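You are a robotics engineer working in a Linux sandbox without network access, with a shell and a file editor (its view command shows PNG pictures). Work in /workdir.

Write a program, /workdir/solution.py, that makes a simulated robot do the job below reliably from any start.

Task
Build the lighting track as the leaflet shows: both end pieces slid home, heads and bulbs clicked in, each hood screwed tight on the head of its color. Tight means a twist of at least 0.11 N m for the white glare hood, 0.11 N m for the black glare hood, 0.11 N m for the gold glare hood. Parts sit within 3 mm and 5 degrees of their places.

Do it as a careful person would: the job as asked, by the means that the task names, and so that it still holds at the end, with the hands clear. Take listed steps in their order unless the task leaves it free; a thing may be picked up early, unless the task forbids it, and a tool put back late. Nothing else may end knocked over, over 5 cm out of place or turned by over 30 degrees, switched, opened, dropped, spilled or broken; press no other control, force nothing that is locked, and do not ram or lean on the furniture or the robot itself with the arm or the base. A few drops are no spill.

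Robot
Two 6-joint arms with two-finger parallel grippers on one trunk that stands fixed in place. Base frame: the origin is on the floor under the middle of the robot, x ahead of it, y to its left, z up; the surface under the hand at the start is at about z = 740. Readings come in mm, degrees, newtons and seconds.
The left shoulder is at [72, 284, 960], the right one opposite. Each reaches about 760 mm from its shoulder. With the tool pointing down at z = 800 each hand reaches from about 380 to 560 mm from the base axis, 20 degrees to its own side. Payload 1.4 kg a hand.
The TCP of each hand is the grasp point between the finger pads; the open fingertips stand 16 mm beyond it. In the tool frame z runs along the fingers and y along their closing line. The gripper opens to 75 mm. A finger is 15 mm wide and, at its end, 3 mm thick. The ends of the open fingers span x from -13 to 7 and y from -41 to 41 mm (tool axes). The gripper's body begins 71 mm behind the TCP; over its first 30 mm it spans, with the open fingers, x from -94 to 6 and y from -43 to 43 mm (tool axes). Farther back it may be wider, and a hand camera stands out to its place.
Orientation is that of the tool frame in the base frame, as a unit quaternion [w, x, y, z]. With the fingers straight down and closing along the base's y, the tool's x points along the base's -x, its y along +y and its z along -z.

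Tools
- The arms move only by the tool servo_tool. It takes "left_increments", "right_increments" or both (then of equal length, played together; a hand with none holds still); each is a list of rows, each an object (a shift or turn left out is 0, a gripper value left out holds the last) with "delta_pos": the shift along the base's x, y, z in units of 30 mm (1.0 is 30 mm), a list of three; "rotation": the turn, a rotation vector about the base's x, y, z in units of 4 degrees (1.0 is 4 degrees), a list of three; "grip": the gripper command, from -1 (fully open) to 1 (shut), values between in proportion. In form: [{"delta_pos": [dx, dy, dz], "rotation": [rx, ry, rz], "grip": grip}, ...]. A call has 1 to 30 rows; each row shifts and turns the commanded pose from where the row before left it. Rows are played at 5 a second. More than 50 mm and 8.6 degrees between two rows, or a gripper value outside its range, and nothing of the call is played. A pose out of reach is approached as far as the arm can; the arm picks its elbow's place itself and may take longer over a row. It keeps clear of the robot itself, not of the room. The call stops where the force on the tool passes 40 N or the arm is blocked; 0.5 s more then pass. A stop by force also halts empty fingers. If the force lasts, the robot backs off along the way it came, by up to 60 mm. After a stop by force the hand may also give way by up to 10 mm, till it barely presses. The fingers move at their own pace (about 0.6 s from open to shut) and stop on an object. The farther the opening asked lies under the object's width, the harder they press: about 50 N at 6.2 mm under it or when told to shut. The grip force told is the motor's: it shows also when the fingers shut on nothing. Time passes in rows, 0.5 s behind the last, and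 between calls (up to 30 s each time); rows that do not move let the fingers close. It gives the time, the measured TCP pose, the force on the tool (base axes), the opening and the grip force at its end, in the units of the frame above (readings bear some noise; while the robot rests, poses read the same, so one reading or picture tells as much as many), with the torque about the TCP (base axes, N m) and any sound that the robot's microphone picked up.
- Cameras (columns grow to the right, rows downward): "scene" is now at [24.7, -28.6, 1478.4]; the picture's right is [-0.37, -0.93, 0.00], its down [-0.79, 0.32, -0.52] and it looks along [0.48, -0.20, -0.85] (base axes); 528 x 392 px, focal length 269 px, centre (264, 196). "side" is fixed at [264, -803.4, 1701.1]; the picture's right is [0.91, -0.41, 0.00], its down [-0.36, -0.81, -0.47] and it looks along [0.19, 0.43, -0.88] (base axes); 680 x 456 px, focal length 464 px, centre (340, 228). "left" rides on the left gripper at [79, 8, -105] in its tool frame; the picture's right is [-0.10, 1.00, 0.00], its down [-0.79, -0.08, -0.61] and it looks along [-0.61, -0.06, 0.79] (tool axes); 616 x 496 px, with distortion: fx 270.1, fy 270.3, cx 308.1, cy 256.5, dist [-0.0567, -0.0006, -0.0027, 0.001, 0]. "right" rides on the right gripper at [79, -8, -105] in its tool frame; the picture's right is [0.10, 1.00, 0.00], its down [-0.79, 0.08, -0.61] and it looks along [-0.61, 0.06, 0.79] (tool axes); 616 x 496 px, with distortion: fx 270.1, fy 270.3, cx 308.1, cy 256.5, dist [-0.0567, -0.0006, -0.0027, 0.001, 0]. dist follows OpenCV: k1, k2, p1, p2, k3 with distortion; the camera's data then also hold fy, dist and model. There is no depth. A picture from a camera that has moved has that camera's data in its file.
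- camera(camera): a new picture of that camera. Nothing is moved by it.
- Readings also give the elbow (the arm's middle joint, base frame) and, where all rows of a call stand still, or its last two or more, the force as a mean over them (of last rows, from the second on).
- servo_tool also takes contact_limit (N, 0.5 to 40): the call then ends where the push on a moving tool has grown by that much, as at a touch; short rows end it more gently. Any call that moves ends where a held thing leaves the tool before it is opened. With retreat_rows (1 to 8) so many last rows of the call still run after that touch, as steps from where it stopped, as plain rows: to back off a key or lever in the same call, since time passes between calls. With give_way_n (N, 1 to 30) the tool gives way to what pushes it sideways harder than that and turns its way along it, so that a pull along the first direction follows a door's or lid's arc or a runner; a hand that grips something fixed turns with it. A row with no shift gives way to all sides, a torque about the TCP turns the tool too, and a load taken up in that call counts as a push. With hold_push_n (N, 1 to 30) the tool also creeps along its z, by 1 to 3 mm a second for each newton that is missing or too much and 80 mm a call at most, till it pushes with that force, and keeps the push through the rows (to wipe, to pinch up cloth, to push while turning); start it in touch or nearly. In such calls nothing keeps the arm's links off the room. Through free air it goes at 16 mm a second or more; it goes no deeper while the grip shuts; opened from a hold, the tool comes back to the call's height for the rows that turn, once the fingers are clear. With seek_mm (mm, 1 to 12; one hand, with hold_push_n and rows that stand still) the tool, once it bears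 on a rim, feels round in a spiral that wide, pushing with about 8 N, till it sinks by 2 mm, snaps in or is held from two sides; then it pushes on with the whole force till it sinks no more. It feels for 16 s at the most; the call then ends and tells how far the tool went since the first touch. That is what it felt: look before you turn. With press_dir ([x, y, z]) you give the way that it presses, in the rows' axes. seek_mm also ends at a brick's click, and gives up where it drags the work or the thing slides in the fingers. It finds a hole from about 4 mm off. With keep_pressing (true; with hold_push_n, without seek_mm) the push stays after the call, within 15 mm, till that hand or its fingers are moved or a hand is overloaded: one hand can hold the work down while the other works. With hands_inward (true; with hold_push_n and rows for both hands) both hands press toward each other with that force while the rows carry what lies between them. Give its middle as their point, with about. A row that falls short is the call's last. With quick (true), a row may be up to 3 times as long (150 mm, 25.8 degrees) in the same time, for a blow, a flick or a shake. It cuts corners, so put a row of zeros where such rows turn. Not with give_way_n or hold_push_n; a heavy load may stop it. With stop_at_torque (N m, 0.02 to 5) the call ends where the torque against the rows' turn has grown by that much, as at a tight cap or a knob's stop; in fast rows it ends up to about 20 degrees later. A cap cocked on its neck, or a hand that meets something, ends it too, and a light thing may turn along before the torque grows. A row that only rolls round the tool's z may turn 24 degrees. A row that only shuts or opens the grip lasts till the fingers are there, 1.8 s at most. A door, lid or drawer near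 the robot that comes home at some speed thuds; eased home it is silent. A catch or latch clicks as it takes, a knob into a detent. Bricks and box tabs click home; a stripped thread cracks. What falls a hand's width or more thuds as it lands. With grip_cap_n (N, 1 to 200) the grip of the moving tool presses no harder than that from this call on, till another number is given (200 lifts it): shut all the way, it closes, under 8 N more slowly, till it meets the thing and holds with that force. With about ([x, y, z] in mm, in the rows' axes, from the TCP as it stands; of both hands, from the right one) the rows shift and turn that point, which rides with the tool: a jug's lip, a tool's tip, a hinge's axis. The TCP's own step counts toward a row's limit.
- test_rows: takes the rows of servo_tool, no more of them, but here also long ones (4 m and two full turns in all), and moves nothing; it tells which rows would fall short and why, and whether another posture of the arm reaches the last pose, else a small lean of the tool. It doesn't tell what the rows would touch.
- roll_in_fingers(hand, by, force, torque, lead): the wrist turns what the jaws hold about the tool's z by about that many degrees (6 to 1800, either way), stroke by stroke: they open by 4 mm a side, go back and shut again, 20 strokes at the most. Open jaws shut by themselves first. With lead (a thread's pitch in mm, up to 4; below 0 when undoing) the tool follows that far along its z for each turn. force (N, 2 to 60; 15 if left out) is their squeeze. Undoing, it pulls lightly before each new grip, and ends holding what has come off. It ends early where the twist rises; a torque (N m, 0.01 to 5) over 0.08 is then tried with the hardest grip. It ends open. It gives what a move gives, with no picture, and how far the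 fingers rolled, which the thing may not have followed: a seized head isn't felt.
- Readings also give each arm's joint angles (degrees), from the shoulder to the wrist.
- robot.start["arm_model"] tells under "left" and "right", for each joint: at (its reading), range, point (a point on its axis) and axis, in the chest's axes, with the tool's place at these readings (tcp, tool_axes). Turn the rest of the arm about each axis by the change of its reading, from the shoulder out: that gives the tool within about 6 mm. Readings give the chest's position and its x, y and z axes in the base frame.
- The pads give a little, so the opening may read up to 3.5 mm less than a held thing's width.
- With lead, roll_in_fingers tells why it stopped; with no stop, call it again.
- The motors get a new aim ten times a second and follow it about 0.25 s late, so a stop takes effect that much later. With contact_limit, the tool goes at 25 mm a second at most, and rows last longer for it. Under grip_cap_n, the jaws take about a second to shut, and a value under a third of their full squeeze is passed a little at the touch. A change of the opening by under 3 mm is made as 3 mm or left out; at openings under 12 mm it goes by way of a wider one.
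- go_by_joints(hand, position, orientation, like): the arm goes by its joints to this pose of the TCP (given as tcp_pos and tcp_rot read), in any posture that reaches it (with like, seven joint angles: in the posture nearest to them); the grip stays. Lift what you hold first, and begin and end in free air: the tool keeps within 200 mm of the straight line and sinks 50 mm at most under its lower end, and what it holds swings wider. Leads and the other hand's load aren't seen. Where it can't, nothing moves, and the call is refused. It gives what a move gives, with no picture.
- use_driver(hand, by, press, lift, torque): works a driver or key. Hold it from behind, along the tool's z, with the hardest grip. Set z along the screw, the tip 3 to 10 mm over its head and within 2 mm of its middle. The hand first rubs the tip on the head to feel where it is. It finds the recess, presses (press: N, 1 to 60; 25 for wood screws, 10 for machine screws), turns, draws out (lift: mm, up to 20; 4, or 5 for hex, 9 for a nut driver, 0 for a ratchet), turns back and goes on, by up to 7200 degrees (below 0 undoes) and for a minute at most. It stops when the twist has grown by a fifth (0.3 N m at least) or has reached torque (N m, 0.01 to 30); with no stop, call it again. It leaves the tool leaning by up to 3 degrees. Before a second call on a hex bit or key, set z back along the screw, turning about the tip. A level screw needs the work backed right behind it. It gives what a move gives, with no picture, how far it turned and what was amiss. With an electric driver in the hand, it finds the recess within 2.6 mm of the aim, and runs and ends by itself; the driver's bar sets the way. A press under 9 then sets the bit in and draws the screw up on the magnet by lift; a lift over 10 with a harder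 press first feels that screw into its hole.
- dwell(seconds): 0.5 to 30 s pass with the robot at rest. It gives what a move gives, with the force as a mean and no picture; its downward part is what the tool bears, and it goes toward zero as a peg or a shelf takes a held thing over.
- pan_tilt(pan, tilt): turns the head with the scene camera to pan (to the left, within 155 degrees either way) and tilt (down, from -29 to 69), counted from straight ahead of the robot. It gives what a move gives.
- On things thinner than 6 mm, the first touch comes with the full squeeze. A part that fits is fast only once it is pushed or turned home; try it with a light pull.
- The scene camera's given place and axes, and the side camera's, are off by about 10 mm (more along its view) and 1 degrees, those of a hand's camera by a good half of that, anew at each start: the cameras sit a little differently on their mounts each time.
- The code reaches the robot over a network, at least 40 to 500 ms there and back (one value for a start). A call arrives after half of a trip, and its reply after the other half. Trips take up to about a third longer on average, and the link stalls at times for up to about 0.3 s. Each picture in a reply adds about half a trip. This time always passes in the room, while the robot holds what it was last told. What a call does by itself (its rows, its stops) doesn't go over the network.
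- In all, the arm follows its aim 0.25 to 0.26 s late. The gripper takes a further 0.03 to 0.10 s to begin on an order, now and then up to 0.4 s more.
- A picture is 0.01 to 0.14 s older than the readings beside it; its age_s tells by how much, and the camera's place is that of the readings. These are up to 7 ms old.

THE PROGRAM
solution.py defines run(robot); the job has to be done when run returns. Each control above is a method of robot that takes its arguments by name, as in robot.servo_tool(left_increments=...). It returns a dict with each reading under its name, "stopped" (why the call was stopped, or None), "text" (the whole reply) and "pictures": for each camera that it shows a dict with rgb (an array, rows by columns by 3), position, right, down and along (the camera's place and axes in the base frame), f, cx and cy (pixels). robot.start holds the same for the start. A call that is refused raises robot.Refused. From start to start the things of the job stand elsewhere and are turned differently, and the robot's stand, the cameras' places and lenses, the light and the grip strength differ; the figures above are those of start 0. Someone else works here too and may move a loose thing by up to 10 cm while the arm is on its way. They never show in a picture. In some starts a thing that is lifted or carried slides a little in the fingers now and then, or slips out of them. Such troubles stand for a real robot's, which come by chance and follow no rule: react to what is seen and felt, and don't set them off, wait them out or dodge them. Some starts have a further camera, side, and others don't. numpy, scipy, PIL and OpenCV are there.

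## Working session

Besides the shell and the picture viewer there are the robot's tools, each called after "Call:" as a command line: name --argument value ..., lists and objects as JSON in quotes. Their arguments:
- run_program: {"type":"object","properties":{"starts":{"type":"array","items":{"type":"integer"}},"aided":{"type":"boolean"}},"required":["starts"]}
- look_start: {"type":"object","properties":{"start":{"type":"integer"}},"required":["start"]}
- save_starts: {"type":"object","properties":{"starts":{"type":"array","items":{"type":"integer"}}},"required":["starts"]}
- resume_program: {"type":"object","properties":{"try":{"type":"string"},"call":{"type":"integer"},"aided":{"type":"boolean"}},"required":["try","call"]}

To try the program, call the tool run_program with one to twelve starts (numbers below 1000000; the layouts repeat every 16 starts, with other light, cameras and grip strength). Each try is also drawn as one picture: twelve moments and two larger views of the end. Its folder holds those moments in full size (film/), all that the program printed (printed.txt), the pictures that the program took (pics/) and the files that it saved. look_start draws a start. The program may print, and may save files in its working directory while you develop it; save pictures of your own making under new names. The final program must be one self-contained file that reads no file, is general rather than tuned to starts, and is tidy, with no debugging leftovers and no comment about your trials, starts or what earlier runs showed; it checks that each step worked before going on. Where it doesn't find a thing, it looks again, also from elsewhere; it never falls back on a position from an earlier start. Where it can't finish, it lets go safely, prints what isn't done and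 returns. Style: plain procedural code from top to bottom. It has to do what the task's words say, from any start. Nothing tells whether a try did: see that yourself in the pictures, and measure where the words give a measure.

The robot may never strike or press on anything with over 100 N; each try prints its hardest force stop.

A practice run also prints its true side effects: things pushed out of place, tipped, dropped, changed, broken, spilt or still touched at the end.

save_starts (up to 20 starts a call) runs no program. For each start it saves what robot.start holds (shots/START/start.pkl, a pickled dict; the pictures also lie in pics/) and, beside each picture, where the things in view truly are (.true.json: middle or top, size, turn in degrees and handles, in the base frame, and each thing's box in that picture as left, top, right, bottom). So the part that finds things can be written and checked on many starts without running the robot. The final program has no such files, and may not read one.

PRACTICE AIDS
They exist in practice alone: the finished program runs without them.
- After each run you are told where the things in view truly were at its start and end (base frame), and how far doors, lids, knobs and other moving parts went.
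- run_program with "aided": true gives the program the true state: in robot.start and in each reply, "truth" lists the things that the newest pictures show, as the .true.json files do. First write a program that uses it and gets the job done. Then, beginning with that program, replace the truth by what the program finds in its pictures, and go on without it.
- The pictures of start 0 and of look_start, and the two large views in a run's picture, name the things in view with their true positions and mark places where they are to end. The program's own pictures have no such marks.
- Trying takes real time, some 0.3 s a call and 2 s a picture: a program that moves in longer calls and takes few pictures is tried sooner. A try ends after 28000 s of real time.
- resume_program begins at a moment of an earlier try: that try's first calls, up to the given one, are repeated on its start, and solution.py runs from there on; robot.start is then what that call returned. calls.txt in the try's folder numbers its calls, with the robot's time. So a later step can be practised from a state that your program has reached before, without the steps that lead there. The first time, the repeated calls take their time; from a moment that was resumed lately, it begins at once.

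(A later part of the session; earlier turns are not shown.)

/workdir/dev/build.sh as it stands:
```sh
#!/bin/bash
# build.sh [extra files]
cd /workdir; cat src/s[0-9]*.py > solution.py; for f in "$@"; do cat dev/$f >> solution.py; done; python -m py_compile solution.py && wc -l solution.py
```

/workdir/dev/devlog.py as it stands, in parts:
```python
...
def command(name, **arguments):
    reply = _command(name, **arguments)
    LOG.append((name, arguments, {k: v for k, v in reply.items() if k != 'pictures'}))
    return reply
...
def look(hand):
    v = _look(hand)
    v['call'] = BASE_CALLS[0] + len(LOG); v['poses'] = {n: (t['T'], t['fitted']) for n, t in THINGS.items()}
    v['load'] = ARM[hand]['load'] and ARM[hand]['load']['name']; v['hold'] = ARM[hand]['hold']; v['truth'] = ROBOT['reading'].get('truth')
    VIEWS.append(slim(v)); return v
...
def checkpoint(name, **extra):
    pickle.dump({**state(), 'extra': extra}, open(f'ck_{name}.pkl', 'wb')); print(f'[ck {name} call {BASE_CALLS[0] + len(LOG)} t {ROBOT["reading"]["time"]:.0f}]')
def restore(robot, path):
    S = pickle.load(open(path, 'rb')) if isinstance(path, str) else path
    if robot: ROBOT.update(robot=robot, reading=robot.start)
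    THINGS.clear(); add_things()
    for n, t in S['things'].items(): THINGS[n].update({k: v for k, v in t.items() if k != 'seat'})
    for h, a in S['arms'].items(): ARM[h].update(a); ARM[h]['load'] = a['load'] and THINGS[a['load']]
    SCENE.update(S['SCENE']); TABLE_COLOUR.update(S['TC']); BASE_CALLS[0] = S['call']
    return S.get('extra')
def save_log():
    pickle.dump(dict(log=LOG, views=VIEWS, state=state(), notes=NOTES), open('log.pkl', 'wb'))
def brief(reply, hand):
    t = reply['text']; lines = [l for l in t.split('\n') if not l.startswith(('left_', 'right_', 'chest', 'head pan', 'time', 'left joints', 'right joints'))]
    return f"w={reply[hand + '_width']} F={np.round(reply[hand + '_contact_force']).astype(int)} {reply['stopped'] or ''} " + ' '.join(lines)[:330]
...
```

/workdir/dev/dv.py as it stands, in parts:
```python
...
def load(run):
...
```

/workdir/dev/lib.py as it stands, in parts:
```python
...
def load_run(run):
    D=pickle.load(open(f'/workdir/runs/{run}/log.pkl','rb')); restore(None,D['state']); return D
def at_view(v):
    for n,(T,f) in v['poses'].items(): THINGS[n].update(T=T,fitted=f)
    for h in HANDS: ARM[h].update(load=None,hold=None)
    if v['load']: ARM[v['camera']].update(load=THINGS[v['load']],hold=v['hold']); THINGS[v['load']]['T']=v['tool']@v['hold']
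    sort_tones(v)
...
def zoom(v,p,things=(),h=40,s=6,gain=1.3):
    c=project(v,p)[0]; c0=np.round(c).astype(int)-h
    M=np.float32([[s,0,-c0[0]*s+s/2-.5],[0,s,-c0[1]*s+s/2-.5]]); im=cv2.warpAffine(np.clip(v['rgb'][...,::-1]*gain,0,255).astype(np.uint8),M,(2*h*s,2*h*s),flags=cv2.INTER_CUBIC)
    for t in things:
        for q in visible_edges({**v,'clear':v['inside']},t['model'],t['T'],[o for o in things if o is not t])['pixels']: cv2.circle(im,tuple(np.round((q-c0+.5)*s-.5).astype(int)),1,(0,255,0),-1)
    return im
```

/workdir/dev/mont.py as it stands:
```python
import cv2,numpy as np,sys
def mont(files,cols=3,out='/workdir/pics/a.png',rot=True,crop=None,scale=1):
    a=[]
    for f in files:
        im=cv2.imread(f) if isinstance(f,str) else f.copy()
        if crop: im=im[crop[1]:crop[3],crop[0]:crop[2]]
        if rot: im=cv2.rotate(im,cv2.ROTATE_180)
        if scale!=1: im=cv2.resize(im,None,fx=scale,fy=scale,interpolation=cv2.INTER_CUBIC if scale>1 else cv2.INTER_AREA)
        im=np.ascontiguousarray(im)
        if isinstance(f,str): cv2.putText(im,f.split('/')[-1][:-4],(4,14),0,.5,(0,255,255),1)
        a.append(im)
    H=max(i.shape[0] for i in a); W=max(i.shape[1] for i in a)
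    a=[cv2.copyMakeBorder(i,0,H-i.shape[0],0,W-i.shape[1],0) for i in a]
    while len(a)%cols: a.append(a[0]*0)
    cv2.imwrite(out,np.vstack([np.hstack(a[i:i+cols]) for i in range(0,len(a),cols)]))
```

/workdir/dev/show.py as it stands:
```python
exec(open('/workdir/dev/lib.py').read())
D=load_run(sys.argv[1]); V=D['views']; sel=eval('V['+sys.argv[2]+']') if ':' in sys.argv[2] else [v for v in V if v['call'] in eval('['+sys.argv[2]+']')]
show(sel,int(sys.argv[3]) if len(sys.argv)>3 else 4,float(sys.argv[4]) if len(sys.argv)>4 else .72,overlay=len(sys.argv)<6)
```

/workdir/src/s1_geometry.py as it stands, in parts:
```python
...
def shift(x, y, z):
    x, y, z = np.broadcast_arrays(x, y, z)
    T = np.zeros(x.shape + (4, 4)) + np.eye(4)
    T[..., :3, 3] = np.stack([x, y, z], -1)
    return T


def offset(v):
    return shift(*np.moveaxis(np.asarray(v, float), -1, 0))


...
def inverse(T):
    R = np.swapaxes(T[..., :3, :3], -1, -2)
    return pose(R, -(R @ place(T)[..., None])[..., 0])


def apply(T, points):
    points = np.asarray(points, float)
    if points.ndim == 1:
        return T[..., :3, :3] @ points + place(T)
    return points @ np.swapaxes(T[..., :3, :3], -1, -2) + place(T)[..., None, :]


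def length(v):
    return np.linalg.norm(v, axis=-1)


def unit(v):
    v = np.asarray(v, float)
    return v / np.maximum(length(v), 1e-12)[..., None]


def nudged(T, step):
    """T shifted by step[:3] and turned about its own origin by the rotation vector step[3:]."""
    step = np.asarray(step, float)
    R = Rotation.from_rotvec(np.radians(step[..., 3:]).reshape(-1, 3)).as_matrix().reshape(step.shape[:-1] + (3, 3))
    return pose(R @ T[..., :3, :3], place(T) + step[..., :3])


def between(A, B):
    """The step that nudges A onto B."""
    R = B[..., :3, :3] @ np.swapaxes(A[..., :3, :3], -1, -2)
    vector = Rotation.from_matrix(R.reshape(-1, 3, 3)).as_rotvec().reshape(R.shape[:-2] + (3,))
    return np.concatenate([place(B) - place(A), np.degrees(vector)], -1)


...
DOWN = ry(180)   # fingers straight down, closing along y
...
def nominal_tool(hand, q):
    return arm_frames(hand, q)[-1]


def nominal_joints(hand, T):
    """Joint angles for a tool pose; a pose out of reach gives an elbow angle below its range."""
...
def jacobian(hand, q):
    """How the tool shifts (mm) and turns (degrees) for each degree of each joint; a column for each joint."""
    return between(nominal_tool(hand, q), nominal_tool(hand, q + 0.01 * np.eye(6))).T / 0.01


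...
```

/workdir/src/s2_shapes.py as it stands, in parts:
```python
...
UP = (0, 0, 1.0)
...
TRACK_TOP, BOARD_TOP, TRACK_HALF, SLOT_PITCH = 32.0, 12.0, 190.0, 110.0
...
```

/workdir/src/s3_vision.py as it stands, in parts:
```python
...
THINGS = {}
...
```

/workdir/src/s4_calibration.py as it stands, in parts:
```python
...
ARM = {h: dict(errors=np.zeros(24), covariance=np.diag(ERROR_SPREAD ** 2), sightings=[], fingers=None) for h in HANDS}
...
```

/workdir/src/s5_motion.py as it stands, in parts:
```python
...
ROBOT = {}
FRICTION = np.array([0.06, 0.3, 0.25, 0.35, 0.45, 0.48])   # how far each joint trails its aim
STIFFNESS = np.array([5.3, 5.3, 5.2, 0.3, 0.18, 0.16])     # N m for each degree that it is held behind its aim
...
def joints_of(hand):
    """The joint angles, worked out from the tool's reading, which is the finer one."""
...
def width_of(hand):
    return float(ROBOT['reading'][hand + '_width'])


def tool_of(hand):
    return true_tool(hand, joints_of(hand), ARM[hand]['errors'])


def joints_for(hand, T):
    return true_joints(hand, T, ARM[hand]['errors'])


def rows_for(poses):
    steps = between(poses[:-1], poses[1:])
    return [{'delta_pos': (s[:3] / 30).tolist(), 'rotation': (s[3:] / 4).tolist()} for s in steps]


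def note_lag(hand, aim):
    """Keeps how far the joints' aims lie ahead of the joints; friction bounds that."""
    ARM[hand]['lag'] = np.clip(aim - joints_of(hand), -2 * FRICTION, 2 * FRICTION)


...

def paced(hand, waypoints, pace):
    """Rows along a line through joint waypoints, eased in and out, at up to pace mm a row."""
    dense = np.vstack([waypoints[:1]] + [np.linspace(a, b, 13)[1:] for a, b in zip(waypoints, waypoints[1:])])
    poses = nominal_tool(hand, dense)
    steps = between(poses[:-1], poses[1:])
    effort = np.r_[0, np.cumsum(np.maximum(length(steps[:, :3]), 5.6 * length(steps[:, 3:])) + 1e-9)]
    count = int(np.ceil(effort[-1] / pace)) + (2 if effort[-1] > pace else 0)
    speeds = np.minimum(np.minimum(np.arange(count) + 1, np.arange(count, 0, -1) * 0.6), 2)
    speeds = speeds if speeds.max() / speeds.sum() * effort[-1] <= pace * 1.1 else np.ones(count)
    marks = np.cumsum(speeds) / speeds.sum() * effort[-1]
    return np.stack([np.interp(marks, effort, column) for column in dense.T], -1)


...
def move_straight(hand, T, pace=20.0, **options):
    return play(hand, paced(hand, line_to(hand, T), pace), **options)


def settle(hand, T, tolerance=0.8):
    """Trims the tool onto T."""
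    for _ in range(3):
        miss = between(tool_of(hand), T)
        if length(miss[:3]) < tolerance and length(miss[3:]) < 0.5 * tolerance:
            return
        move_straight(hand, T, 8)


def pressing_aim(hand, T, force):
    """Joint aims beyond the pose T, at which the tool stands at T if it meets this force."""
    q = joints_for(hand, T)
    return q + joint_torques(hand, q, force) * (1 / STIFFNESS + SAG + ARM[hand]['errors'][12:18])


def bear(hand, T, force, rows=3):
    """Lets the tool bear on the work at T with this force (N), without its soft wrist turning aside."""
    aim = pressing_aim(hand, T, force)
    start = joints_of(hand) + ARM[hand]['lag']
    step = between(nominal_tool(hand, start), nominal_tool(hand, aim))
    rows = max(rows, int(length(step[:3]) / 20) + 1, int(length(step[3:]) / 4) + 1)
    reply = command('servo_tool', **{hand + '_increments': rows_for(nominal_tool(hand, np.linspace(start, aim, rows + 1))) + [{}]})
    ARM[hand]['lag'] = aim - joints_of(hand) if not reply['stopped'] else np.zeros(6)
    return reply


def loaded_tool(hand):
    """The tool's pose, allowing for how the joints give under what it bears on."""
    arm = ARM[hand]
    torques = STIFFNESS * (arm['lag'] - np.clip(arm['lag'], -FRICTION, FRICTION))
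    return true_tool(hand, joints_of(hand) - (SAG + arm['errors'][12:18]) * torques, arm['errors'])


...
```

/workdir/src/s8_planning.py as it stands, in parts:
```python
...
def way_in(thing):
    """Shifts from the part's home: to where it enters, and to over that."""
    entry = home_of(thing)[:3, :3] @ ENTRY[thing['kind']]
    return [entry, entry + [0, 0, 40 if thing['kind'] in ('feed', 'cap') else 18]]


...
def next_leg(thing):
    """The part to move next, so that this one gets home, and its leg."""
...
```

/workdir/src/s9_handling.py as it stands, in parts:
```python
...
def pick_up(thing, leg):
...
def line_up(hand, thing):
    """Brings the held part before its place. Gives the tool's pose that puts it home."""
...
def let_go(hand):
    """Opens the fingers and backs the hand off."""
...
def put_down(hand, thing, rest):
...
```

```bash
cd /workdir; cat > dev/e7.py <<'EOF'
def run(robot):
    restore(robot, '/workdir/runs/011_start10/ck_end.pkl'); hand = 'left'
    try:
        move_straight(hand, shift(0, -100, 20) @ tool_of(hand), 15); command('dwell', seconds=1)
        for k, (step, n) in enumerate([(s, n) for n in (1, 6) for s in ([0,0,3,0,0,0],[0,0,-3,0,0,0],[3,0,0,0,0,0],[-3,0,0,0,0,0],[0,3,0,0,0,0],[0,-3,0,0,0,0],[0,0,0,2,0,0],[0,0,0,-2,0,0],[0,0,0,0,2,0],[0,0,0,0,-2,0],[0,0,20,0,0,0],[0,0,-20,0,0,0],[-20,0,0,0,0,0],[20,0,0,0,0,0])]):
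            s = np.array(step, float) / n
            command('servo_tool', left_increments=[{'delta_pos': (s[:3] / 30).tolist(), 'rotation': (s[3:] / 4).tolist()}] * n)
            for _ in range(3): command('dwell', seconds=0.5)
    finally:
        save_log()
EOF
dev/build.sh devlog.py e7.py
```

```text
1735 solution.py
```

Call:
resume_program --try "011_start10" --call 208 --aided true

```text
start 10: the program ran to its end; ended at 607 s after 114 calls; force stops 0; side effects: none; picture: runs/012_start10/film.png
truly, at the start (base frame, mm): power feed middle [220.0, 436.0, 753.0], turned 8.0 degrees; end cap middle [356.0, -64.0, 753.0], turned -49.0 degrees; white track head middle [330.0, 218.0, 766.0], turned -150.0 degrees; black track head middle [595.0, 501.0, 766.0], turned -21.0 degrees; gold track head middle [353.0, 705.0, 766.0], turned -137.0 degrees; spot bulb middle [597.0, 220.0, 765.0], turned -138.0 degrees; spot bulb middle [502.0, 358.0, 765.0], turned -91.0 degrees; spot bulb middle [213.0, 185.0, 765.0], turned -154.0 degrees; white glare hood middle [532.0, -187.0, 763.0], turned 55.0 degrees; black glare hood middle [607.0, -69.0, 763.0], turned 66.0 degrees; gold glare hood middle [342.0, -214.0, 763.0], turned 120.0 degrees; bulb block middle [540.0, 206.0, 751.0], turned -87.0 degrees; head block middle [511.0, 540.0, 751.0], turned -90.0 degrees
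truly, at the end (base frame, mm): power feed middle [411.0, 480.0, 765.0], turned -90.0 degrees; end cap middle [412.0, 61.0, 765.0], turned -90.0 degrees; white track head middle [411.0, 380.0, 806.0], turned 89.0 degrees; black track head middle [595.0, 501.0, 766.0], turned -21.0 degrees; gold track head middle [353.0, 705.0, 766.0], turned -137.0 degrees; spot bulb middle [597.0, 220.0, 765.0], turned -138.0 degrees; spot bulb middle [502.0, 358.0, 765.0], turned -91.0 degrees; spot bulb middle [213.0, 185.0, 765.0], turned -154.0 degrees; white glare hood middle [532.0, -187.0, 763.0], turned 55.0 degrees; black glare hood middle [607.0, -69.0, 763.0], turned 66.0 degrees; gold glare hood middle [342.0, -214.0, 763.0], turned 120.0 degrees; bulb block middle [540.0, 206.0, 751.0], turned -87.0 degrees; head block middle [511.0, 540.0, 751.0], turned -90.0 degrees; leaflet middle [788.0, 223.0, 873.0], turned -92.0 degrees
```

```bash
cd /workdir; cat > dev/t22.py <<'EOF'
exec(open('/workdir/dev/lib.py').read())
np.set_printoptions(precision=1,suppress=True,linewidth=250)
L=[]
for run,n in (('008_start10',79),('010_start10',27),('011_start10',102),('012_start10',999)):
    L+=pickle.load(open(f'/workdir/runs/{run}/log.pkl','rb'))['log'][:n]
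st=pickle.load(open('/workdir/shots/10/start.pkl','rb'))
h='left'; ROBOT['reading']=st; C=nominal_tool(h,joints_of(h))
for i,(name,kw,r) in enumerate(L):
    if 'left_tcp_pos' not in r: continue
    C0=C
    for row in kw.get(h+'_increments',[]): C=nudged(C,np.r_[np.array(row.get('delta_pos',[0,0,0]))*30,np.array(row.get('rotation',[0,0,0]))*4])
    ROBOT['reading']=r; q=joints_of(h); a=nominal_joints(h,C)
    if i>=210:
        k=(i-210)%4
        if k==0: print('\n',len(kw[h+'_increments']),between(C0,C).round(0).astype(int),end=' ')
        print(between(nominal_tool(h,q),C)[:3 if k<3 else 6],end=' ')
        if k==3: print((a-q).round(2),end='')
EOF
python dev/t22.py
```

```text
 1 [0 0 3 0 0 0] [-1.9  1.   1.4] [-1.7  1.   1.3] [-1.8  1.   1.1] [-1.9  1.   1.   0.4  0.3  0.3] [ 0.1 -0.3 -0.1  0.6  0.5  0.1]
 1 [ 0  0 -3  0  0  0] [-0.8  0.8 -0.9] [-0.6  0.8 -0.7] [-0.5  0.8 -0.6] [-0.5  0.7 -0.5  0.3  0.   0.2] [ 0.1 -0.1  0.2 -0.1  0.4  0.1]
 1 [3 0 0 0 0 0] [ 1.1  0.5 -0.4] [ 0.9  0.5 -0.5] [ 0.8  0.5 -0.6] [ 0.7  0.5 -0.6  0.3  0.   0.2] [ 0.1  0.2 -0.1 -0.1  0.4  0.1]
 1 [-3  0  0  0  0  0] [-1.6  0.4 -0.3] [-0.9  0.2  0.3] [-0.9  0.2  0.3] [-0.8  0.1  0.3  0.3 -0.1  0.1] [ 0.2 -0.3  0.2 -0.1  0.4  0.1]
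 1 [0 3 0 0 0 0] [-1.   0.5 -0.2] [-0.9  0.3 -0.2] [-0.8  0.3 -0.1] [-0.7  0.3 -0.1  0.3 -0.1 -0.2] [ 0.1 -0.2  0.3 -0.1  0.2 -0.3]
 1 [ 0 -3  0  0  0  0] [-0.6 -0.4 -0.2] [-0.6 -0.3 -0.2] [-0.6 -0.3 -0.2] [-0.5 -0.3 -0.2  0.3  0.   0.1] [ 0.2 -0.1  0.1  0.   0.5  0.2]
 1 [0 0 0 2 0 0] [-0.6  0.7 -0.3] [-0.4  0.5 -0.1] [-0.3  0.5 -0.1] [-0.2  0.5 -0.   0.4  0.1  0.3] [ 0.1  0.  -0.   0.1  0.6  0.3]
 1 [ 0  0  0 -2  0  0] [-0.3 -2.  -0. ] [-0.2 -1.6 -0. ] [-0.1 -1.6  0.1] [-0.1 -1.6  0.1 -0.7 -0.1 -0.1] [-0.1 -0.1  0.2 -0.2 -0.7  0.1]
 1 [0 0 0 0 2 0] [-2.7 -1.1 -1.6] [-1.2 -1.4 -1. ] [-1.3 -1.4 -1.1] [-1.4 -1.4 -1.2 -0.3  0.4 -0. ] [ 0.1  0.1  0.   0.3 -0.2  0.2]
 1 [ 0  0  0  0 -2  0] [ 2.9 -1.7  1.6] [ 1.6 -1.7  0.5] [ 1.7 -1.7  0.6] [ 1.7 -1.7  0.6 -0.2 -0.7 -0.1] [ 0.2 -0.2  0.3 -0.8 -0.1  0.1]
 1 [ 0  0 20  0  0  0] [-4.  -1.3  1. ] [-1.  -1.2  1.1] [-1.  -1.2  0.9] [-1.1 -1.1  0.8 -0.1  0.1 -0.1] [ 0.1 -0.2 -0.1  0.3 -0.1  0.1]
 1 [  0   0 -20   0   0   0] [ 4.8 -1.8 -1. ] [ 1.5 -1.5 -1.9] [ 1.6 -1.5 -1.7] [ 1.6 -1.5 -1.6 -0.1 -0.4  0. ] [ 0.2  0.2  0.3 -0.8  0.   0.2]
 1 [-20   0   0   0   0   0] [ 1.3 -1.  -0. ] [ 2.7 -1.3  0.1] [ 2.8 -1.3  0.1] [ 2.9 -1.3  0.2 -0.1 -0.4  0. ] [ 0.2  0.4 -0.3 -0.4  0.   0.2]
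 1 [20  0  0  0  0  0] [ 2.7 -1.4  0.5] [ 2.3 -1.5  0.4] [ 2.2 -1.5  0.3] [ 2.2 -1.4  0.4 -0.1 -0.1 -0.2] [ 0.2  0.4 -0.4 -0.1 -0.1 -0. ]
 6 [0 0 3 0 0 0] [-2.  -1.  -0.7] [-2.1 -1.  -0.8] [-2.3 -1.  -0.9] [-2.3 -1.  -1.   0.   0.6 -0.2] [ 0.2  0.   0.   0.6 -0.   0. ]
 6 [ 0  0 -3  0  0  0] [-0.1 -0.9 -1.4] [-0.  -0.9 -1.3] [ 0.1 -0.9 -1.2] [ 0.2 -0.9 -1.1  0.   0.1 -0.1] [ 0.1  0.2 -0.  -0.1  0.   0.1]
 6 [3 0 0 0 0 0] [ 1.7 -1.1 -0.1] [ 1.5 -1.1 -0.1] [ 1.4 -1.1 -0.2] [ 1.3 -1.1 -0.2  0.   0.  -0.1] [ 0.2  0.3 -0.3 -0.   0.1  0.1]
 6 [-3  0  0  0  0  0] [-1.  -0.9 -0.1] [-0.9 -0.9 -0.1] [-0.9 -0.9 -0.1] [-0.8 -0.9 -0.1  0.   0.  -0.1] [ 0.2 -0.1  0.2 -0.   0.1  0.1]
 6 [0 3 0 0 0 0] [-0.9 -0.3 -0.6] [-0.9 -0.4 -0.6] [-0.9 -0.4 -0.6] [-0.8 -0.4 -0.6  0.   0.  -0.5] [ 0.  -0.1  0.3 -0.2 -0.2 -0.5]
 6 [ 0 -3  0  0  0  0] [ 0.6 -0.7  0.3] [ 0.6 -0.6  0.2] [ 0.5 -0.5  0.2] [ 0.5 -0.5  0.1 -0.   0.   0. ] [ 0.1  0.1 -0.1  0.   0.1  0.1]
 6 [0 0 0 2 0 0] [-0.4  0.6 -0.4] [-0.5  0.6 -0.4] [-0.6  0.7 -0.4] [-0.7  0.7 -0.5  0.6  0.1  0.2] [ 0.2 -0.   0.1  0.   0.8  0.1]
 6 [ 0  0  0 -2  0  0] [-0.6 -0.5 -0.2] [-0.6 -0.8 -0.2] [-0.6 -0.8 -0.2] [-0.5 -0.9 -0.1 -0.6 -0.  -0.1] [-0.2 -0.1  0.2 -0.1 -0.6  0.1]
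 6 [0 0 0 0 2 0] [-1.2 -0.6 -1. ] [-1.1 -0.7 -0.8] [-1.2 -0.7 -0.9] [-1.3 -0.7 -0.9 -0.2  0.7 -0.1] [ 0.   0.3 -0.3  0.7 -0.2  0. ]
 6 [ 0  0  0  0 -2  0] [ 2.1 -1.2  1.1] [ 1.8 -1.2  1.1] [ 1.9 -1.2  1.1] [ 2.  -1.3  1.1 -0.  -0.6 -0.2] [ 0.2 -0.1  0.  -0.5 -0.  -0. ]
 6 [ 0  0 20  0  0  0] [-1.7 -0.2  1.2] [-1.1 -0.3  1. ] [-1.2 -0.3  0.8] [-1.3 -0.2  0.6  0.   0.1 -0.1] [ 0.  -0.2  0.   0.3 -0.  -0. ]
 6 [  0   0 -20   0   0   0] [ 2.5 -1.1 -1.1] [ 2.  -1.1 -1.2] [ 2.  -1.2 -1.1] [ 2.1 -1.2 -1.  -0.1 -0.2 -0.2] [ 0.1  0.3 -0.  -0.6 -0.1 -0. ]
 6 [-20   0   0   0   0   0] [ 0.5 -1.2  0.1] [ 0.8 -1.2  0.3] [ 0.9 -1.2  0.3] [ 0.9 -1.2  0.4  0.  -0.5  0. ] [ 0.3 -0.2  0.2 -0.5  0.2  0.2]
 6 [20  0  0  0  0  0] [ 2.8 -1.1 -0.1] [ 2.6 -1.1 -0.2] [ 2.5 -1.1 -0.3] [ 2.3 -1.1  0.3 -0.  -0.5 -0.2] [ 0.1  0.1 -0.  -0.6 -0.  -0.1]
```

```bash
cd /workdir; cat > dev/e7.py <<'EOF'
FR = np.array([0.08, 0.22, 0.12, 0.5, 0.55, 0.45])
ST = {}
def send(hand, aims, rest):
    command('servo_tool', **{hand + '_increments': rows_for(nominal_tool(hand, np.array(aims))) + [{}] * rest})
def trimA(hand, T, freeze=False):
    q = joints_of(hand); goal = joints_for(hand, T)
    if freeze:
        miss = between(tool_of(hand), T); J = jacobian(hand, q); W = np.diag([1, 1, 1, 1.2, 1.2, 1.2]); best = None
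        for mask in range(64):
            free = np.array([mask >> j & 1 for j in range(6)], bool); d = np.zeros(6)
            if free.any(): d[free] = np.linalg.lstsq(W @ J[:, free], W @ miss, rcond=None)[0]
            cost = ((W @ (J @ d - miss)) ** 2).sum() + ((W @ J * free * [0.04, 0.1, 0.13, 0.15, 0.15, 0.15]) ** 2).sum()
            if best is None or cost < best[0]: best = cost, d
        goal = q + best[1]
    lag = np.clip(ST['lag'], -FR, FR); step = goal - q
    aim = goal + np.where(abs(step) > 0.03, np.sign(step) * FR, 0.5 * lag)
    n = max(4, int(abs(step).max() / 1.0) + 3); f = (1 - np.cos(np.linspace(0, np.pi, n + 1)))[:, None] / 2
    send(hand, q + lag + f * (aim - q - lag), 1); ST['lag'] = aim - joints_of(hand)
def trimB(hand, T):
    q = joints_of(hand); goal = joints_for(hand, T); lag = ST['lag']
    n = int(abs(goal - q).max() / 1.5) + 1; A = np.array([0.12, 0.3, -0.3, 0.6, 0.6, 0.5])
    amps = np.repeat([1.5, -1.25, 1.05, -0.85, 0.6, 0], 2)[:-1, None]
    send(hand, np.vstack([np.linspace(q + lag, goal, n + 1), goal + amps * A]), 1); ST['lag'] = np.zeros(6)
def run(robot):
    restore(robot, '/workdir/runs/011_start10/ck_end.pkl'); hand = 'left'; rng = np.random.default_rng(1)
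    try:
        T0 = shift(30, -150, 20) @ tool_of(hand); move_straight(hand, T0, 15); ST['lag'] = ARM[hand]['lag']
        for name, fn in (('A', trimA), ('C', lambda h, T: trimA(h, T, True)), ('B', trimB)):
            E = []
            for k in range(12):
                T = nudged(T0, rng.normal(0, 1, 6) * [6, 6, 12, 2, 2, 2]); e = []
                for i in range(3):
                    fn(hand, T); m = between(T, tool_of(hand)); e.append([length(m[:3]), length(m[3:])])
                E.append(e)
            E = np.array(E); print(name, 'mm rms', np.sqrt((E[..., 0] ** 2).mean(0)).round(2).tolist(), 'max', E[..., 0].max(0), 'deg', np.sqrt((E[..., 1] ** 2).mean(0)).round(2).tolist(), 'best of 3', np.sort(E[..., 0].min(1)), ROBOT['reading']['time'])
    finally:
        save_log()
EOF
dev/build.sh devlog.py e7.py
```

```text
1762 solution.py
```

Call:
resume_program --try "011_start10" --call 208 --aided true

```text
start 10: the program ran to its end; ended at 733 s after 109 calls; force stops 0; side effects: none; picture: runs/013_start10/film.png
truly, at the start (base frame, mm): power feed middle [220.0, 436.0, 753.0], turned 8.0 degrees; end cap middle [356.0, -64.0, 753.0], turned -49.0 degrees; white track head middle [330.0, 218.0, 766.0], turned -150.0 degrees; black track head middle [595.0, 501.0, 766.0], turned -21.0 degrees; gold track head middle [353.0, 705.0, 766.0], turned -137.0 degrees; spot bulb middle [597.0, 220.0, 765.0], turned -138.0 degrees; spot bulb middle [502.0, 358.0, 765.0], turned -91.0 degrees; spot bulb middle [213.0, 185.0, 765.0], turned -154.0 degrees; white glare hood middle [532.0, -187.0, 763.0], turned 55.0 degrees; black glare hood middle [607.0, -69.0, 763.0], turned 66.0 degrees; gold glare hood middle [342.0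, -214.0, 763.0], turned 120.0 degrees; bulb block middle [540.0, 206.0, 751.0], turned -87.0 degrees; head block middle [511.0, 540.0, 751.0], turned -90.0 degrees
truly, at the end (base frame, mm): power feed middle [411.0, 480.0, 765.0], turned -90.0 degrees; end cap middle [412.0, 61.0, 765.0], turned -90.0 degrees; white track head middle [411.0, 380.0, 806.0], turned 89.0 degrees; black track head middle [595.0, 501.0, 766.0], turned -21.0 degrees; gold track head middle [353.0, 705.0, 766.0], turned -137.0 degrees; spot bulb middle [597.0, 220.0, 765.0], turned -138.0 degrees; spot bulb middle [502.0, 358.0, 765.0], turned -91.0 degrees; spot bulb middle [213.0, 185.0, 765.0], turned -154.0 degrees; white glare hood middle [532.0, -187.0, 763.0], turned 55.0 degrees; black glare hood middle [607.0, -69.0, 763.0], turned 66.0 degrees; gold glare hood middle [342.0, -214.0, 763.0], turned 120.0 degrees; bulb block middle [540.0, 206.0, 751.0], turned -87.0 degrees; leaflet middle [788.0, 223.0, 873.0], turned -92.0 degrees; head block middle [511.0, 540.0, 751.0], turned -90.0 degrees
A mm rms [1.28, 1.02, 1.29] max [1.9 2.  2.8] deg [0.39, 0.24, 0.29] best of 3 [0.2 0.3 0.4 0.5 0.5 0.6 0.7 0.7 0.7 0.8 1.  1.2] 508.6
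C mm rms [2.2, 1.88, 1.68] max [3.1 2.8 3.4] deg [0.66, 0.5, 0.51] best of 3 [0.5 0.6 1.  1.  1.  1.1 1.1 1.1 1.3 1.3 1.3 1.4] 592.3
B mm rms [1.35, 1.07, 0.98] max [2.3 2.  1.8] deg [0.33, 0.22, 0.25] best of 3 [0.3 0.4 0.4 0.4 0.5 0.5 0.5 0.6 0.6 0.7 0.7 0.9] 733.2
```

```bash
cd /workdir; python - <<'EOF'
p='src/s5_motion.py'; s=open(p).read()
s=s.replace("FRICTION = np.array([0.06, 0.3, 0.25, 0.35, 0.45, 0.48])   # how","FRICTION = np.array([0.08, 0.22, 0.12, 0.5, 0.55, 0.45])   # how")
a=s.index('def note_lag'); b=s.index('def paced')
s=s[:a]+'''def send(hand, aims, rest=1, **options):
    """Takes the joints' aims through the given rows. Gives the last reply, with all that was heard."""
    arm = ARM[hand]
    aims = np.vstack([joints_of(hand) + arm['lag'], aims] + [aims[-1]] * rest)
    rows, heard = rows_for(nominal_tool(hand, aims)), ''
    for first in range(0, len(rows), 30):
        reply = command('servo_tool', **{hand + '_increments': rows[first:first + 30]}, **options)
        heard += str(reply.get('heard') or '')
        if reply['stopped']:
            break
    arm['lag'] = np.zeros(6) if reply['stopped'] else aims[-1] - joints_of(hand)
    return {**reply, 'heard': heard}


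def play(hand, path, rest=1, **options):
    """Follows rows of joint angles through free air, aiming ahead by the joints' friction."""
    lag, aims = ARM[hand]['lag'], []
    for step, target in zip(np.diff(np.vstack([joints_of(hand), path]), axis=0), path):
        change = np.where(abs(step) > 0.004, np.sign(step) * FRICTION, np.clip(lag, -FRICTION, FRICTION)) - lag
        lag = lag + np.sign(change) * np.minimum(abs(change), np.maximum(0.55 * FRICTION, 0.3 * abs(change)))
        aims.append(target + lag)
    reply = send(hand, aims, rest, **options)
    ARM[hand]['lag'] = np.clip(ARM[hand]['lag'], -FRICTION, FRICTION)
    return reply


'''+s[b:]
s=s.replace("count = int(np.ceil(effort[-1] / pace)) + (2 if effort[-1] > pace else 0)","count = int(np.ceil(effort[-1] / pace)) + 3")
s=s.replace('''def settle(hand, T, tolerance=0.8):
    """Trims the tool onto T."""
    for _ in range(3):''','''def settle(hand, T, tolerance=1.0):
    """Trims the tool onto T."""
    for _ in range(4):''')
s=s.replace("length(miss[3:]) < 0.5 * tolerance:\n            return\n        move_straight(hand, T, 8)","length(miss[3:]) < 0.6 * tolerance:\n            return\n        move_straight(hand, T, 5)")
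a=s.index('def bear'); b=s.index('def loaded_tool')
s=s[:a]+'''def bear(hand, T, force, rows=4):
    """Lets the tool bear on the work at T with this force (N), without its soft wrist turning aside."""
    start, aim = joints_of(hand) + ARM[hand]['lag'], pressing_aim(hand, T, force)
    step = between(nominal_tool(hand, start), nominal_tool(hand, aim))
    rows = max(rows, int(length(step[:3]) / 20) + 1, int(length(step[3:]) / 4) + 1)
    return send(hand, np.linspace(start, aim, rows + 1)[1:])


'''+s[b:]
open(p,'w').write(s)
EOF
cat > dev/e6.py <<'EOF'
def fetch(th):
    while True:
        t, leg = next_leg(th); hand = leg['hand']; print(t['name'], hand, round(leg['cost'], 1), leg['rest'] is not None)
        fit = pick_up(t, leg); print(' hold', round(fit['support'], 2), between(inverse(leg['grasp']), ARM[hand]['hold']), width_of(hand))
        if leg['rest'] is None: return hand
        put_down(hand, t, leg['rest'])
def test_push(hand, th, tool, forces, lead=6, home=None):
    d = -unit(way_in(th)[0] * ([1, 1, 0] if th['kind'] in ('feed', 'cap') else 1)); down = np.array([0, 0, -5.0]) * (abs(d[2]) < .5)
    def at(s):
        if not down.any(): return offset(s * d) @ tool
        edge = offset(apply(THINGS['track']['T'], [0, -np.sign(d[1]) * TRACK_HALF, BOARD_TOP]))
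        return offset(s * d + [0, 0, -1]) @ nudged(edge, np.r_[0, 0, 0, np.cross(UP, d) * 3 * min(1, -s / 10)]) @ inverse(edge) @ tool
    if down.any(): bear(hand, at(-21), down)
    for f in forces:
        s = min(between(tool, loaded_tool(hand))[:3] @ d + lead, 0)
        r = bear(hand, at(s), down + f * d, 4); print(f' F{f}', between(tool, loaded_tool(hand)), brief(r, hand))
        if th['kind'] != 'head': look(hand)
        if r['heard']: break
    s = between(tool, loaded_tool(hand))[:3] @ d
    bear(hand, offset(s * d) @ tool, 0 * d, 4)
def run(robot):
    X = restore(robot, '/workdir/runs/011_start10/ck_endcap.pkl'); hand, tool, home = X['hand'], X['tool'], X['home']
    try:
        th = THINGS['end cap']; test_push(hand, th, tool, (3, 4, 6, 10, 14, 18)); let_go(hand); th.update(T=home, fitted=True); look(hand)
        for name in ('white head', 'black head', 'gold head', 'bulb 1'):
            th = THINGS[name]; hand = fetch(th)
            tool, home = line_up(hand, th); print(' miss', between(offset(way_in(th)[0]) @ tool, tool_of(hand)), 'local', between(home @ inverse(ARM[hand]['hold']), tool))
            command('dwell', seconds=0.5); checkpoint(name.replace(' ', ''), tool=tool, home=home, hand=hand)
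            if th['kind'] == 'head': test_push(hand, th, tool, (0, 0, 2, 8, 13, 17, 21, 25))
            else: test_push(hand, th, tool, (0, 0, 0, 0, 2, 5, 9, 13, 17, 21), 10)
            let_go(hand); th.update(T=home, fitted=True); look(hand)
        command('dwell', seconds=0.5); checkpoint('end')
    finally:
        save_log()
EOF
dev/build.sh devlog.py e6.py
```

```text
1759 solution.py
```

Call:
resume_program --try "011_start10" --call 141 --aided true

```text
start 10: the program ran to its end; ended at 692 s after 185 calls; force stops 0; side effects: none; picture: runs/014_start10/film.png
truly, at the start (base frame, mm): power feed middle [220.0, 436.0, 753.0], turned 8.0 degrees; end cap middle [356.0, -64.0, 753.0], turned -49.0 degrees; white track head middle [330.0, 218.0, 766.0], turned -150.0 degrees; black track head middle [595.0, 501.0, 766.0], turned -21.0 degrees; gold track head middle [353.0, 705.0, 766.0], turned -137.0 degrees; spot bulb middle [597.0, 220.0, 765.0], turned -138.0 degrees; spot bulb middle [502.0, 358.0, 765.0], turned -91.0 degrees; spot bulb middle [213.0, 185.0, 765.0], turned -154.0 degrees; white glare hood middle [532.0, -187.0, 763.0], turned 55.0 degrees; black glare hood middle [607.0, -69.0, 763.0], turned 66.0 degrees; gold glare hood middle [342.0, -214.0, 763.0], turned 120.0 degrees; bulb block middle [540.0, 206.0, 751.0], turned -87.0 degrees; head block middle [511.0, 540.0, 751.0], turned -90.0 degrees
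truly, at the end (base frame, mm): power feed middle [411.0, 480.0, 765.0], turned -90.0 degrees; end cap middle [412.0, 77.0, 765.0], turned -90.0 degrees; white track head middle [411.0, 380.0, 806.0], turned 90.0 degrees; black track head middle [416.0, 270.0, 810.0], turned 90.0 degrees; gold track head middle [411.0, 160.0, 806.0], turned 90.0 degrees; spot bulb middle [597.0, 220.0, 765.0], turned -138.0 degrees; spot bulb middle [502.0, 358.0, 765.0], turned -91.0 degrees; spot bulb middle [412.0, 380.0, 846.0], turned -153.0 degrees; white glare hood middle [532.0, -187.0, 763.0], turned 55.0 degrees; black glare hood middle [607.0, -69.0, 763.0], turned 66.0 degrees; gold glare hood middle [342.0, -214.0, 763.0], turned 120.0 degrees; head block middle [511.0, 540.0, 751.0], turned -90.0 degrees; bulb block middle [540.0, 206.0, 751.0], turned -87.0 degrees; leaflet middle [788.0, 223.0, 873.0], turned -92.0 degrees
 -1.1  0.2  0.8] w=35.1 F=[ -1 -11   9]  
 F18 [-0.5 -2.   0.6 -1.3  0.5  1.2] w=35.1 F=[ -2 -15   9]  
white head left 1.7 False
 hold 0.86 [-0.9  0.   0.1 -0.4 -0.4  0.1] 57.4
 miss [-0.1 -0.1 -0.5  0.2  0.3  0.6] local [ 0.1  0.2  1.2  0.1  0.  -0. ]
[ck whitehead call 180 t 390]
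 F0 [-0.4  0.7 15.6 -0.1  0.2  0.9] w=57.4 F=[ 0 -1  1]  
 F0 [-0.6  0.5 12.4 -0.1  0.2  0.9] w=57.4 F=[-1 -1  1]  
 F2 [-1.6  0.8  9.9 -0.2  0.3  0.8] w=57.4 F=[ 1  1 12]  
 F8 [ 2.4  1.3  9.6  0.  -0.6  0.9] w=57.4 F=[-4 -2 22]  
 F13 [ 5.6  1.2  8.7  0.1 -1.7  0.6] w=57.4 F=[-1  0 23]  
 F17 [ 9.3  1.4  6.4  0.  -2.3  0.6] w=57.4 F=[ 0  0 21]  
 F21 [15.2  1.6  4.   0.  -3.4  0.3] w=57.4 F=[ 1  0 21]  
 F25 [15.3  1.   0.3 -0.  -4.   0.9] w=57.4 F=[ 4  0 20]  
black head left 7.5 True
 hold 0.84 [ 3.6 -0.   1.9 -0.5  1.7 -0.7] 57.7
black head left 1.4 False
 hold 0.83 [-0.8 -0.  -0.3 -0.1 -0.   0.1] 57.4
 miss [ 0.9  0.8  0.  -0.2  0.2 -0.1] local [-0.2 -0.   0.5 -0.  -0.1  0.3]
[ck blackhead call 237 t 512]
 F0 [ 0.2 -1.  15.  -0.1  0.4 -0.5] w=57.4 F=[0 1 1]  
 F0 [-0.3 -0.6 10.6 -0.1  0.5 -0.3] w=57.4 F=[-2  0 10]  
 F2 [ 3.3 -0.9 10.1 -0.1 -0.7 -0.3] w=57.4 F=[-3  0 13]  
 F8 [ 7.8 -1.8 10.1 -0.2 -1.8 -0.5] w=57.4 F=[-2  1 16]  
 F13 [ 9.3 -0.9  9.7 -0.2 -2.3 -0.4] w=57.4 F=[-2  2 18]  
 F17 [ 9.6 -1.1  5.9 -0.2 -2.6 -0.4] w=57.4 F=[ 4 -1  9]  
 F21 [ 7.9 -1.1  1.8 -0.3 -2.2 -0.1] w=57.4 F=[ 1  1 20]  
 F25 [ 7.6 -0.   0.1 -0.2 -2.1  0. ] w=57.4 F=[ 2 -1 20]  
gold head left 2.8 False
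 hold 0.88 [-0.6  0.1 -1.1 -0.2 -0.   0.6] 57.4
 miss [ 0.1  0.  -0.1  0.2  0.2  0. ] local [ 0.5  0.4  0.6 -0.3 -0.2 -0. ]
[ck goldhead call 266 t 576]
 F0 [ 0.6 -0.2 15.3  0.2 -0.   0. ] w=57.4 F=[-1  0  1]  
 F0 [ 1.2 -0.6 11.3  0.1 -0.1 -0.1] w=57.4 F=[0 0 2]  
 F2 [-0.6 -1.2  7.   0.1 -0.2 -0.2] w=57.4 F=[-6  3  5]  
 F8 [ 0.8 -0.8  3.  -0.4 -0.9 -0.1] w=57.4 F=[-5  1 16]  
 F13 [ 1.6 -2.6  3.8 -0.4 -1.3 -0.2] w=57.4 F=[-3  2 18]  
 F17 [ 1.6 -2.1  0.5 -0.3 -1.1 -0.2] w=57.4 F=[-1  0 11]  heard: snap
bulb 1 left 0.0 False
 hold 0.79 [-0.8  0.1 -0.7 -0.1 -0.5  0.3] 48.4
 miss [ 1.  -0.5 -0.6  0.1  0.7 -0.2] local [-0.7  0.6  1.5  0.2 -0.   0.3]
[ck bulb1 call 311 t 669]
 F0 [-0.7 -0.3 30.7  0.   0.3 -0.1] w=48.4 F=[2 0 0]  
 F0 [ 0.1 -0.  21.4  0.  -0.  -0.2] w=48.4 F=[ 0 -1  2]  
 F0 [ 1.1  0.4 12.5  0.2 -0.3 -0. ] w=48.4 F=[-1  0  2]  
 F0 [ 0.9 -0.6  8.7 -0.1 -0.3 -0.2] w=48.4 F=[ 1  1 14]  
 F2 [ 1.7 -0.2  5.2  0.1 -0.3 -0.2] w=48.4 F=[-1 -1 11]  heard: snap
[ck end call 326 t 692]
```

```bash
cd /workdir
cat > dev/t23.py <<'EOF'
exec(open('/workdir/dev/lib.py').read())
D=load_run('014_start10'); V=D['views']; print([(v['call'],v['load']) for v in V])
ims=[]
for c in eval(sys.argv[1]):
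    v=[v for v in V if v['call']==c[0]][0]; at_view(v); th=THINGS[c[1]]
    ims.append(cv2.rotate(zoom(v,apply(th['T'],c[2]),[] if len(c)<5 else [th,THINGS['track']],h=c[3],s=240//c[3],gain=1.6),cv2.ROTATE_180))
mont(ims,4,rot=False)
EOF
python dev/t23.py "[]" 2>/dev/null | head -1
```

```text
[(144, 'end cap'), (146, 'end cap'), (148, 'end cap'), (150, 'end cap'), (152, 'end cap'), (154, 'end cap'), (158, None), (162, None), (164, None), (170, 'white head'), (173, 'white head'), (179, 'white head'), (192, None), (195, None), (197, None), (205, 'black head'), (211, None), (215, None), (217, None), (221, 'black head'), (224, 'black head'), (228, 'black head'), (232, 'black head'), (234, 'black head'), (236, 'black head'), (249, None), (252, None), (254, None), (258, 'gold head'), (261, 'gold head'), (265, 'gold head'), (276, None), (279, None), (281, None), (286, 'bulb 1'), (288, 'bulb 1'), (294, 'bulb 1'), (300, 'bulb 1'), (304, 'bulb 1'), (310, 'bulb 1'), (313, 'bulb 1'), (315, 'bulb 1'), (317, 'bulb 1'), (319, 'bulb 1'), (321, 'bulb 1'), (325, None)]
```

```bash
cd /workdir; python dev/show.py 014_start10 164,173,179,192,236,249,265,276,288,310,321,325 4 .72
```

```text
(no output)
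```

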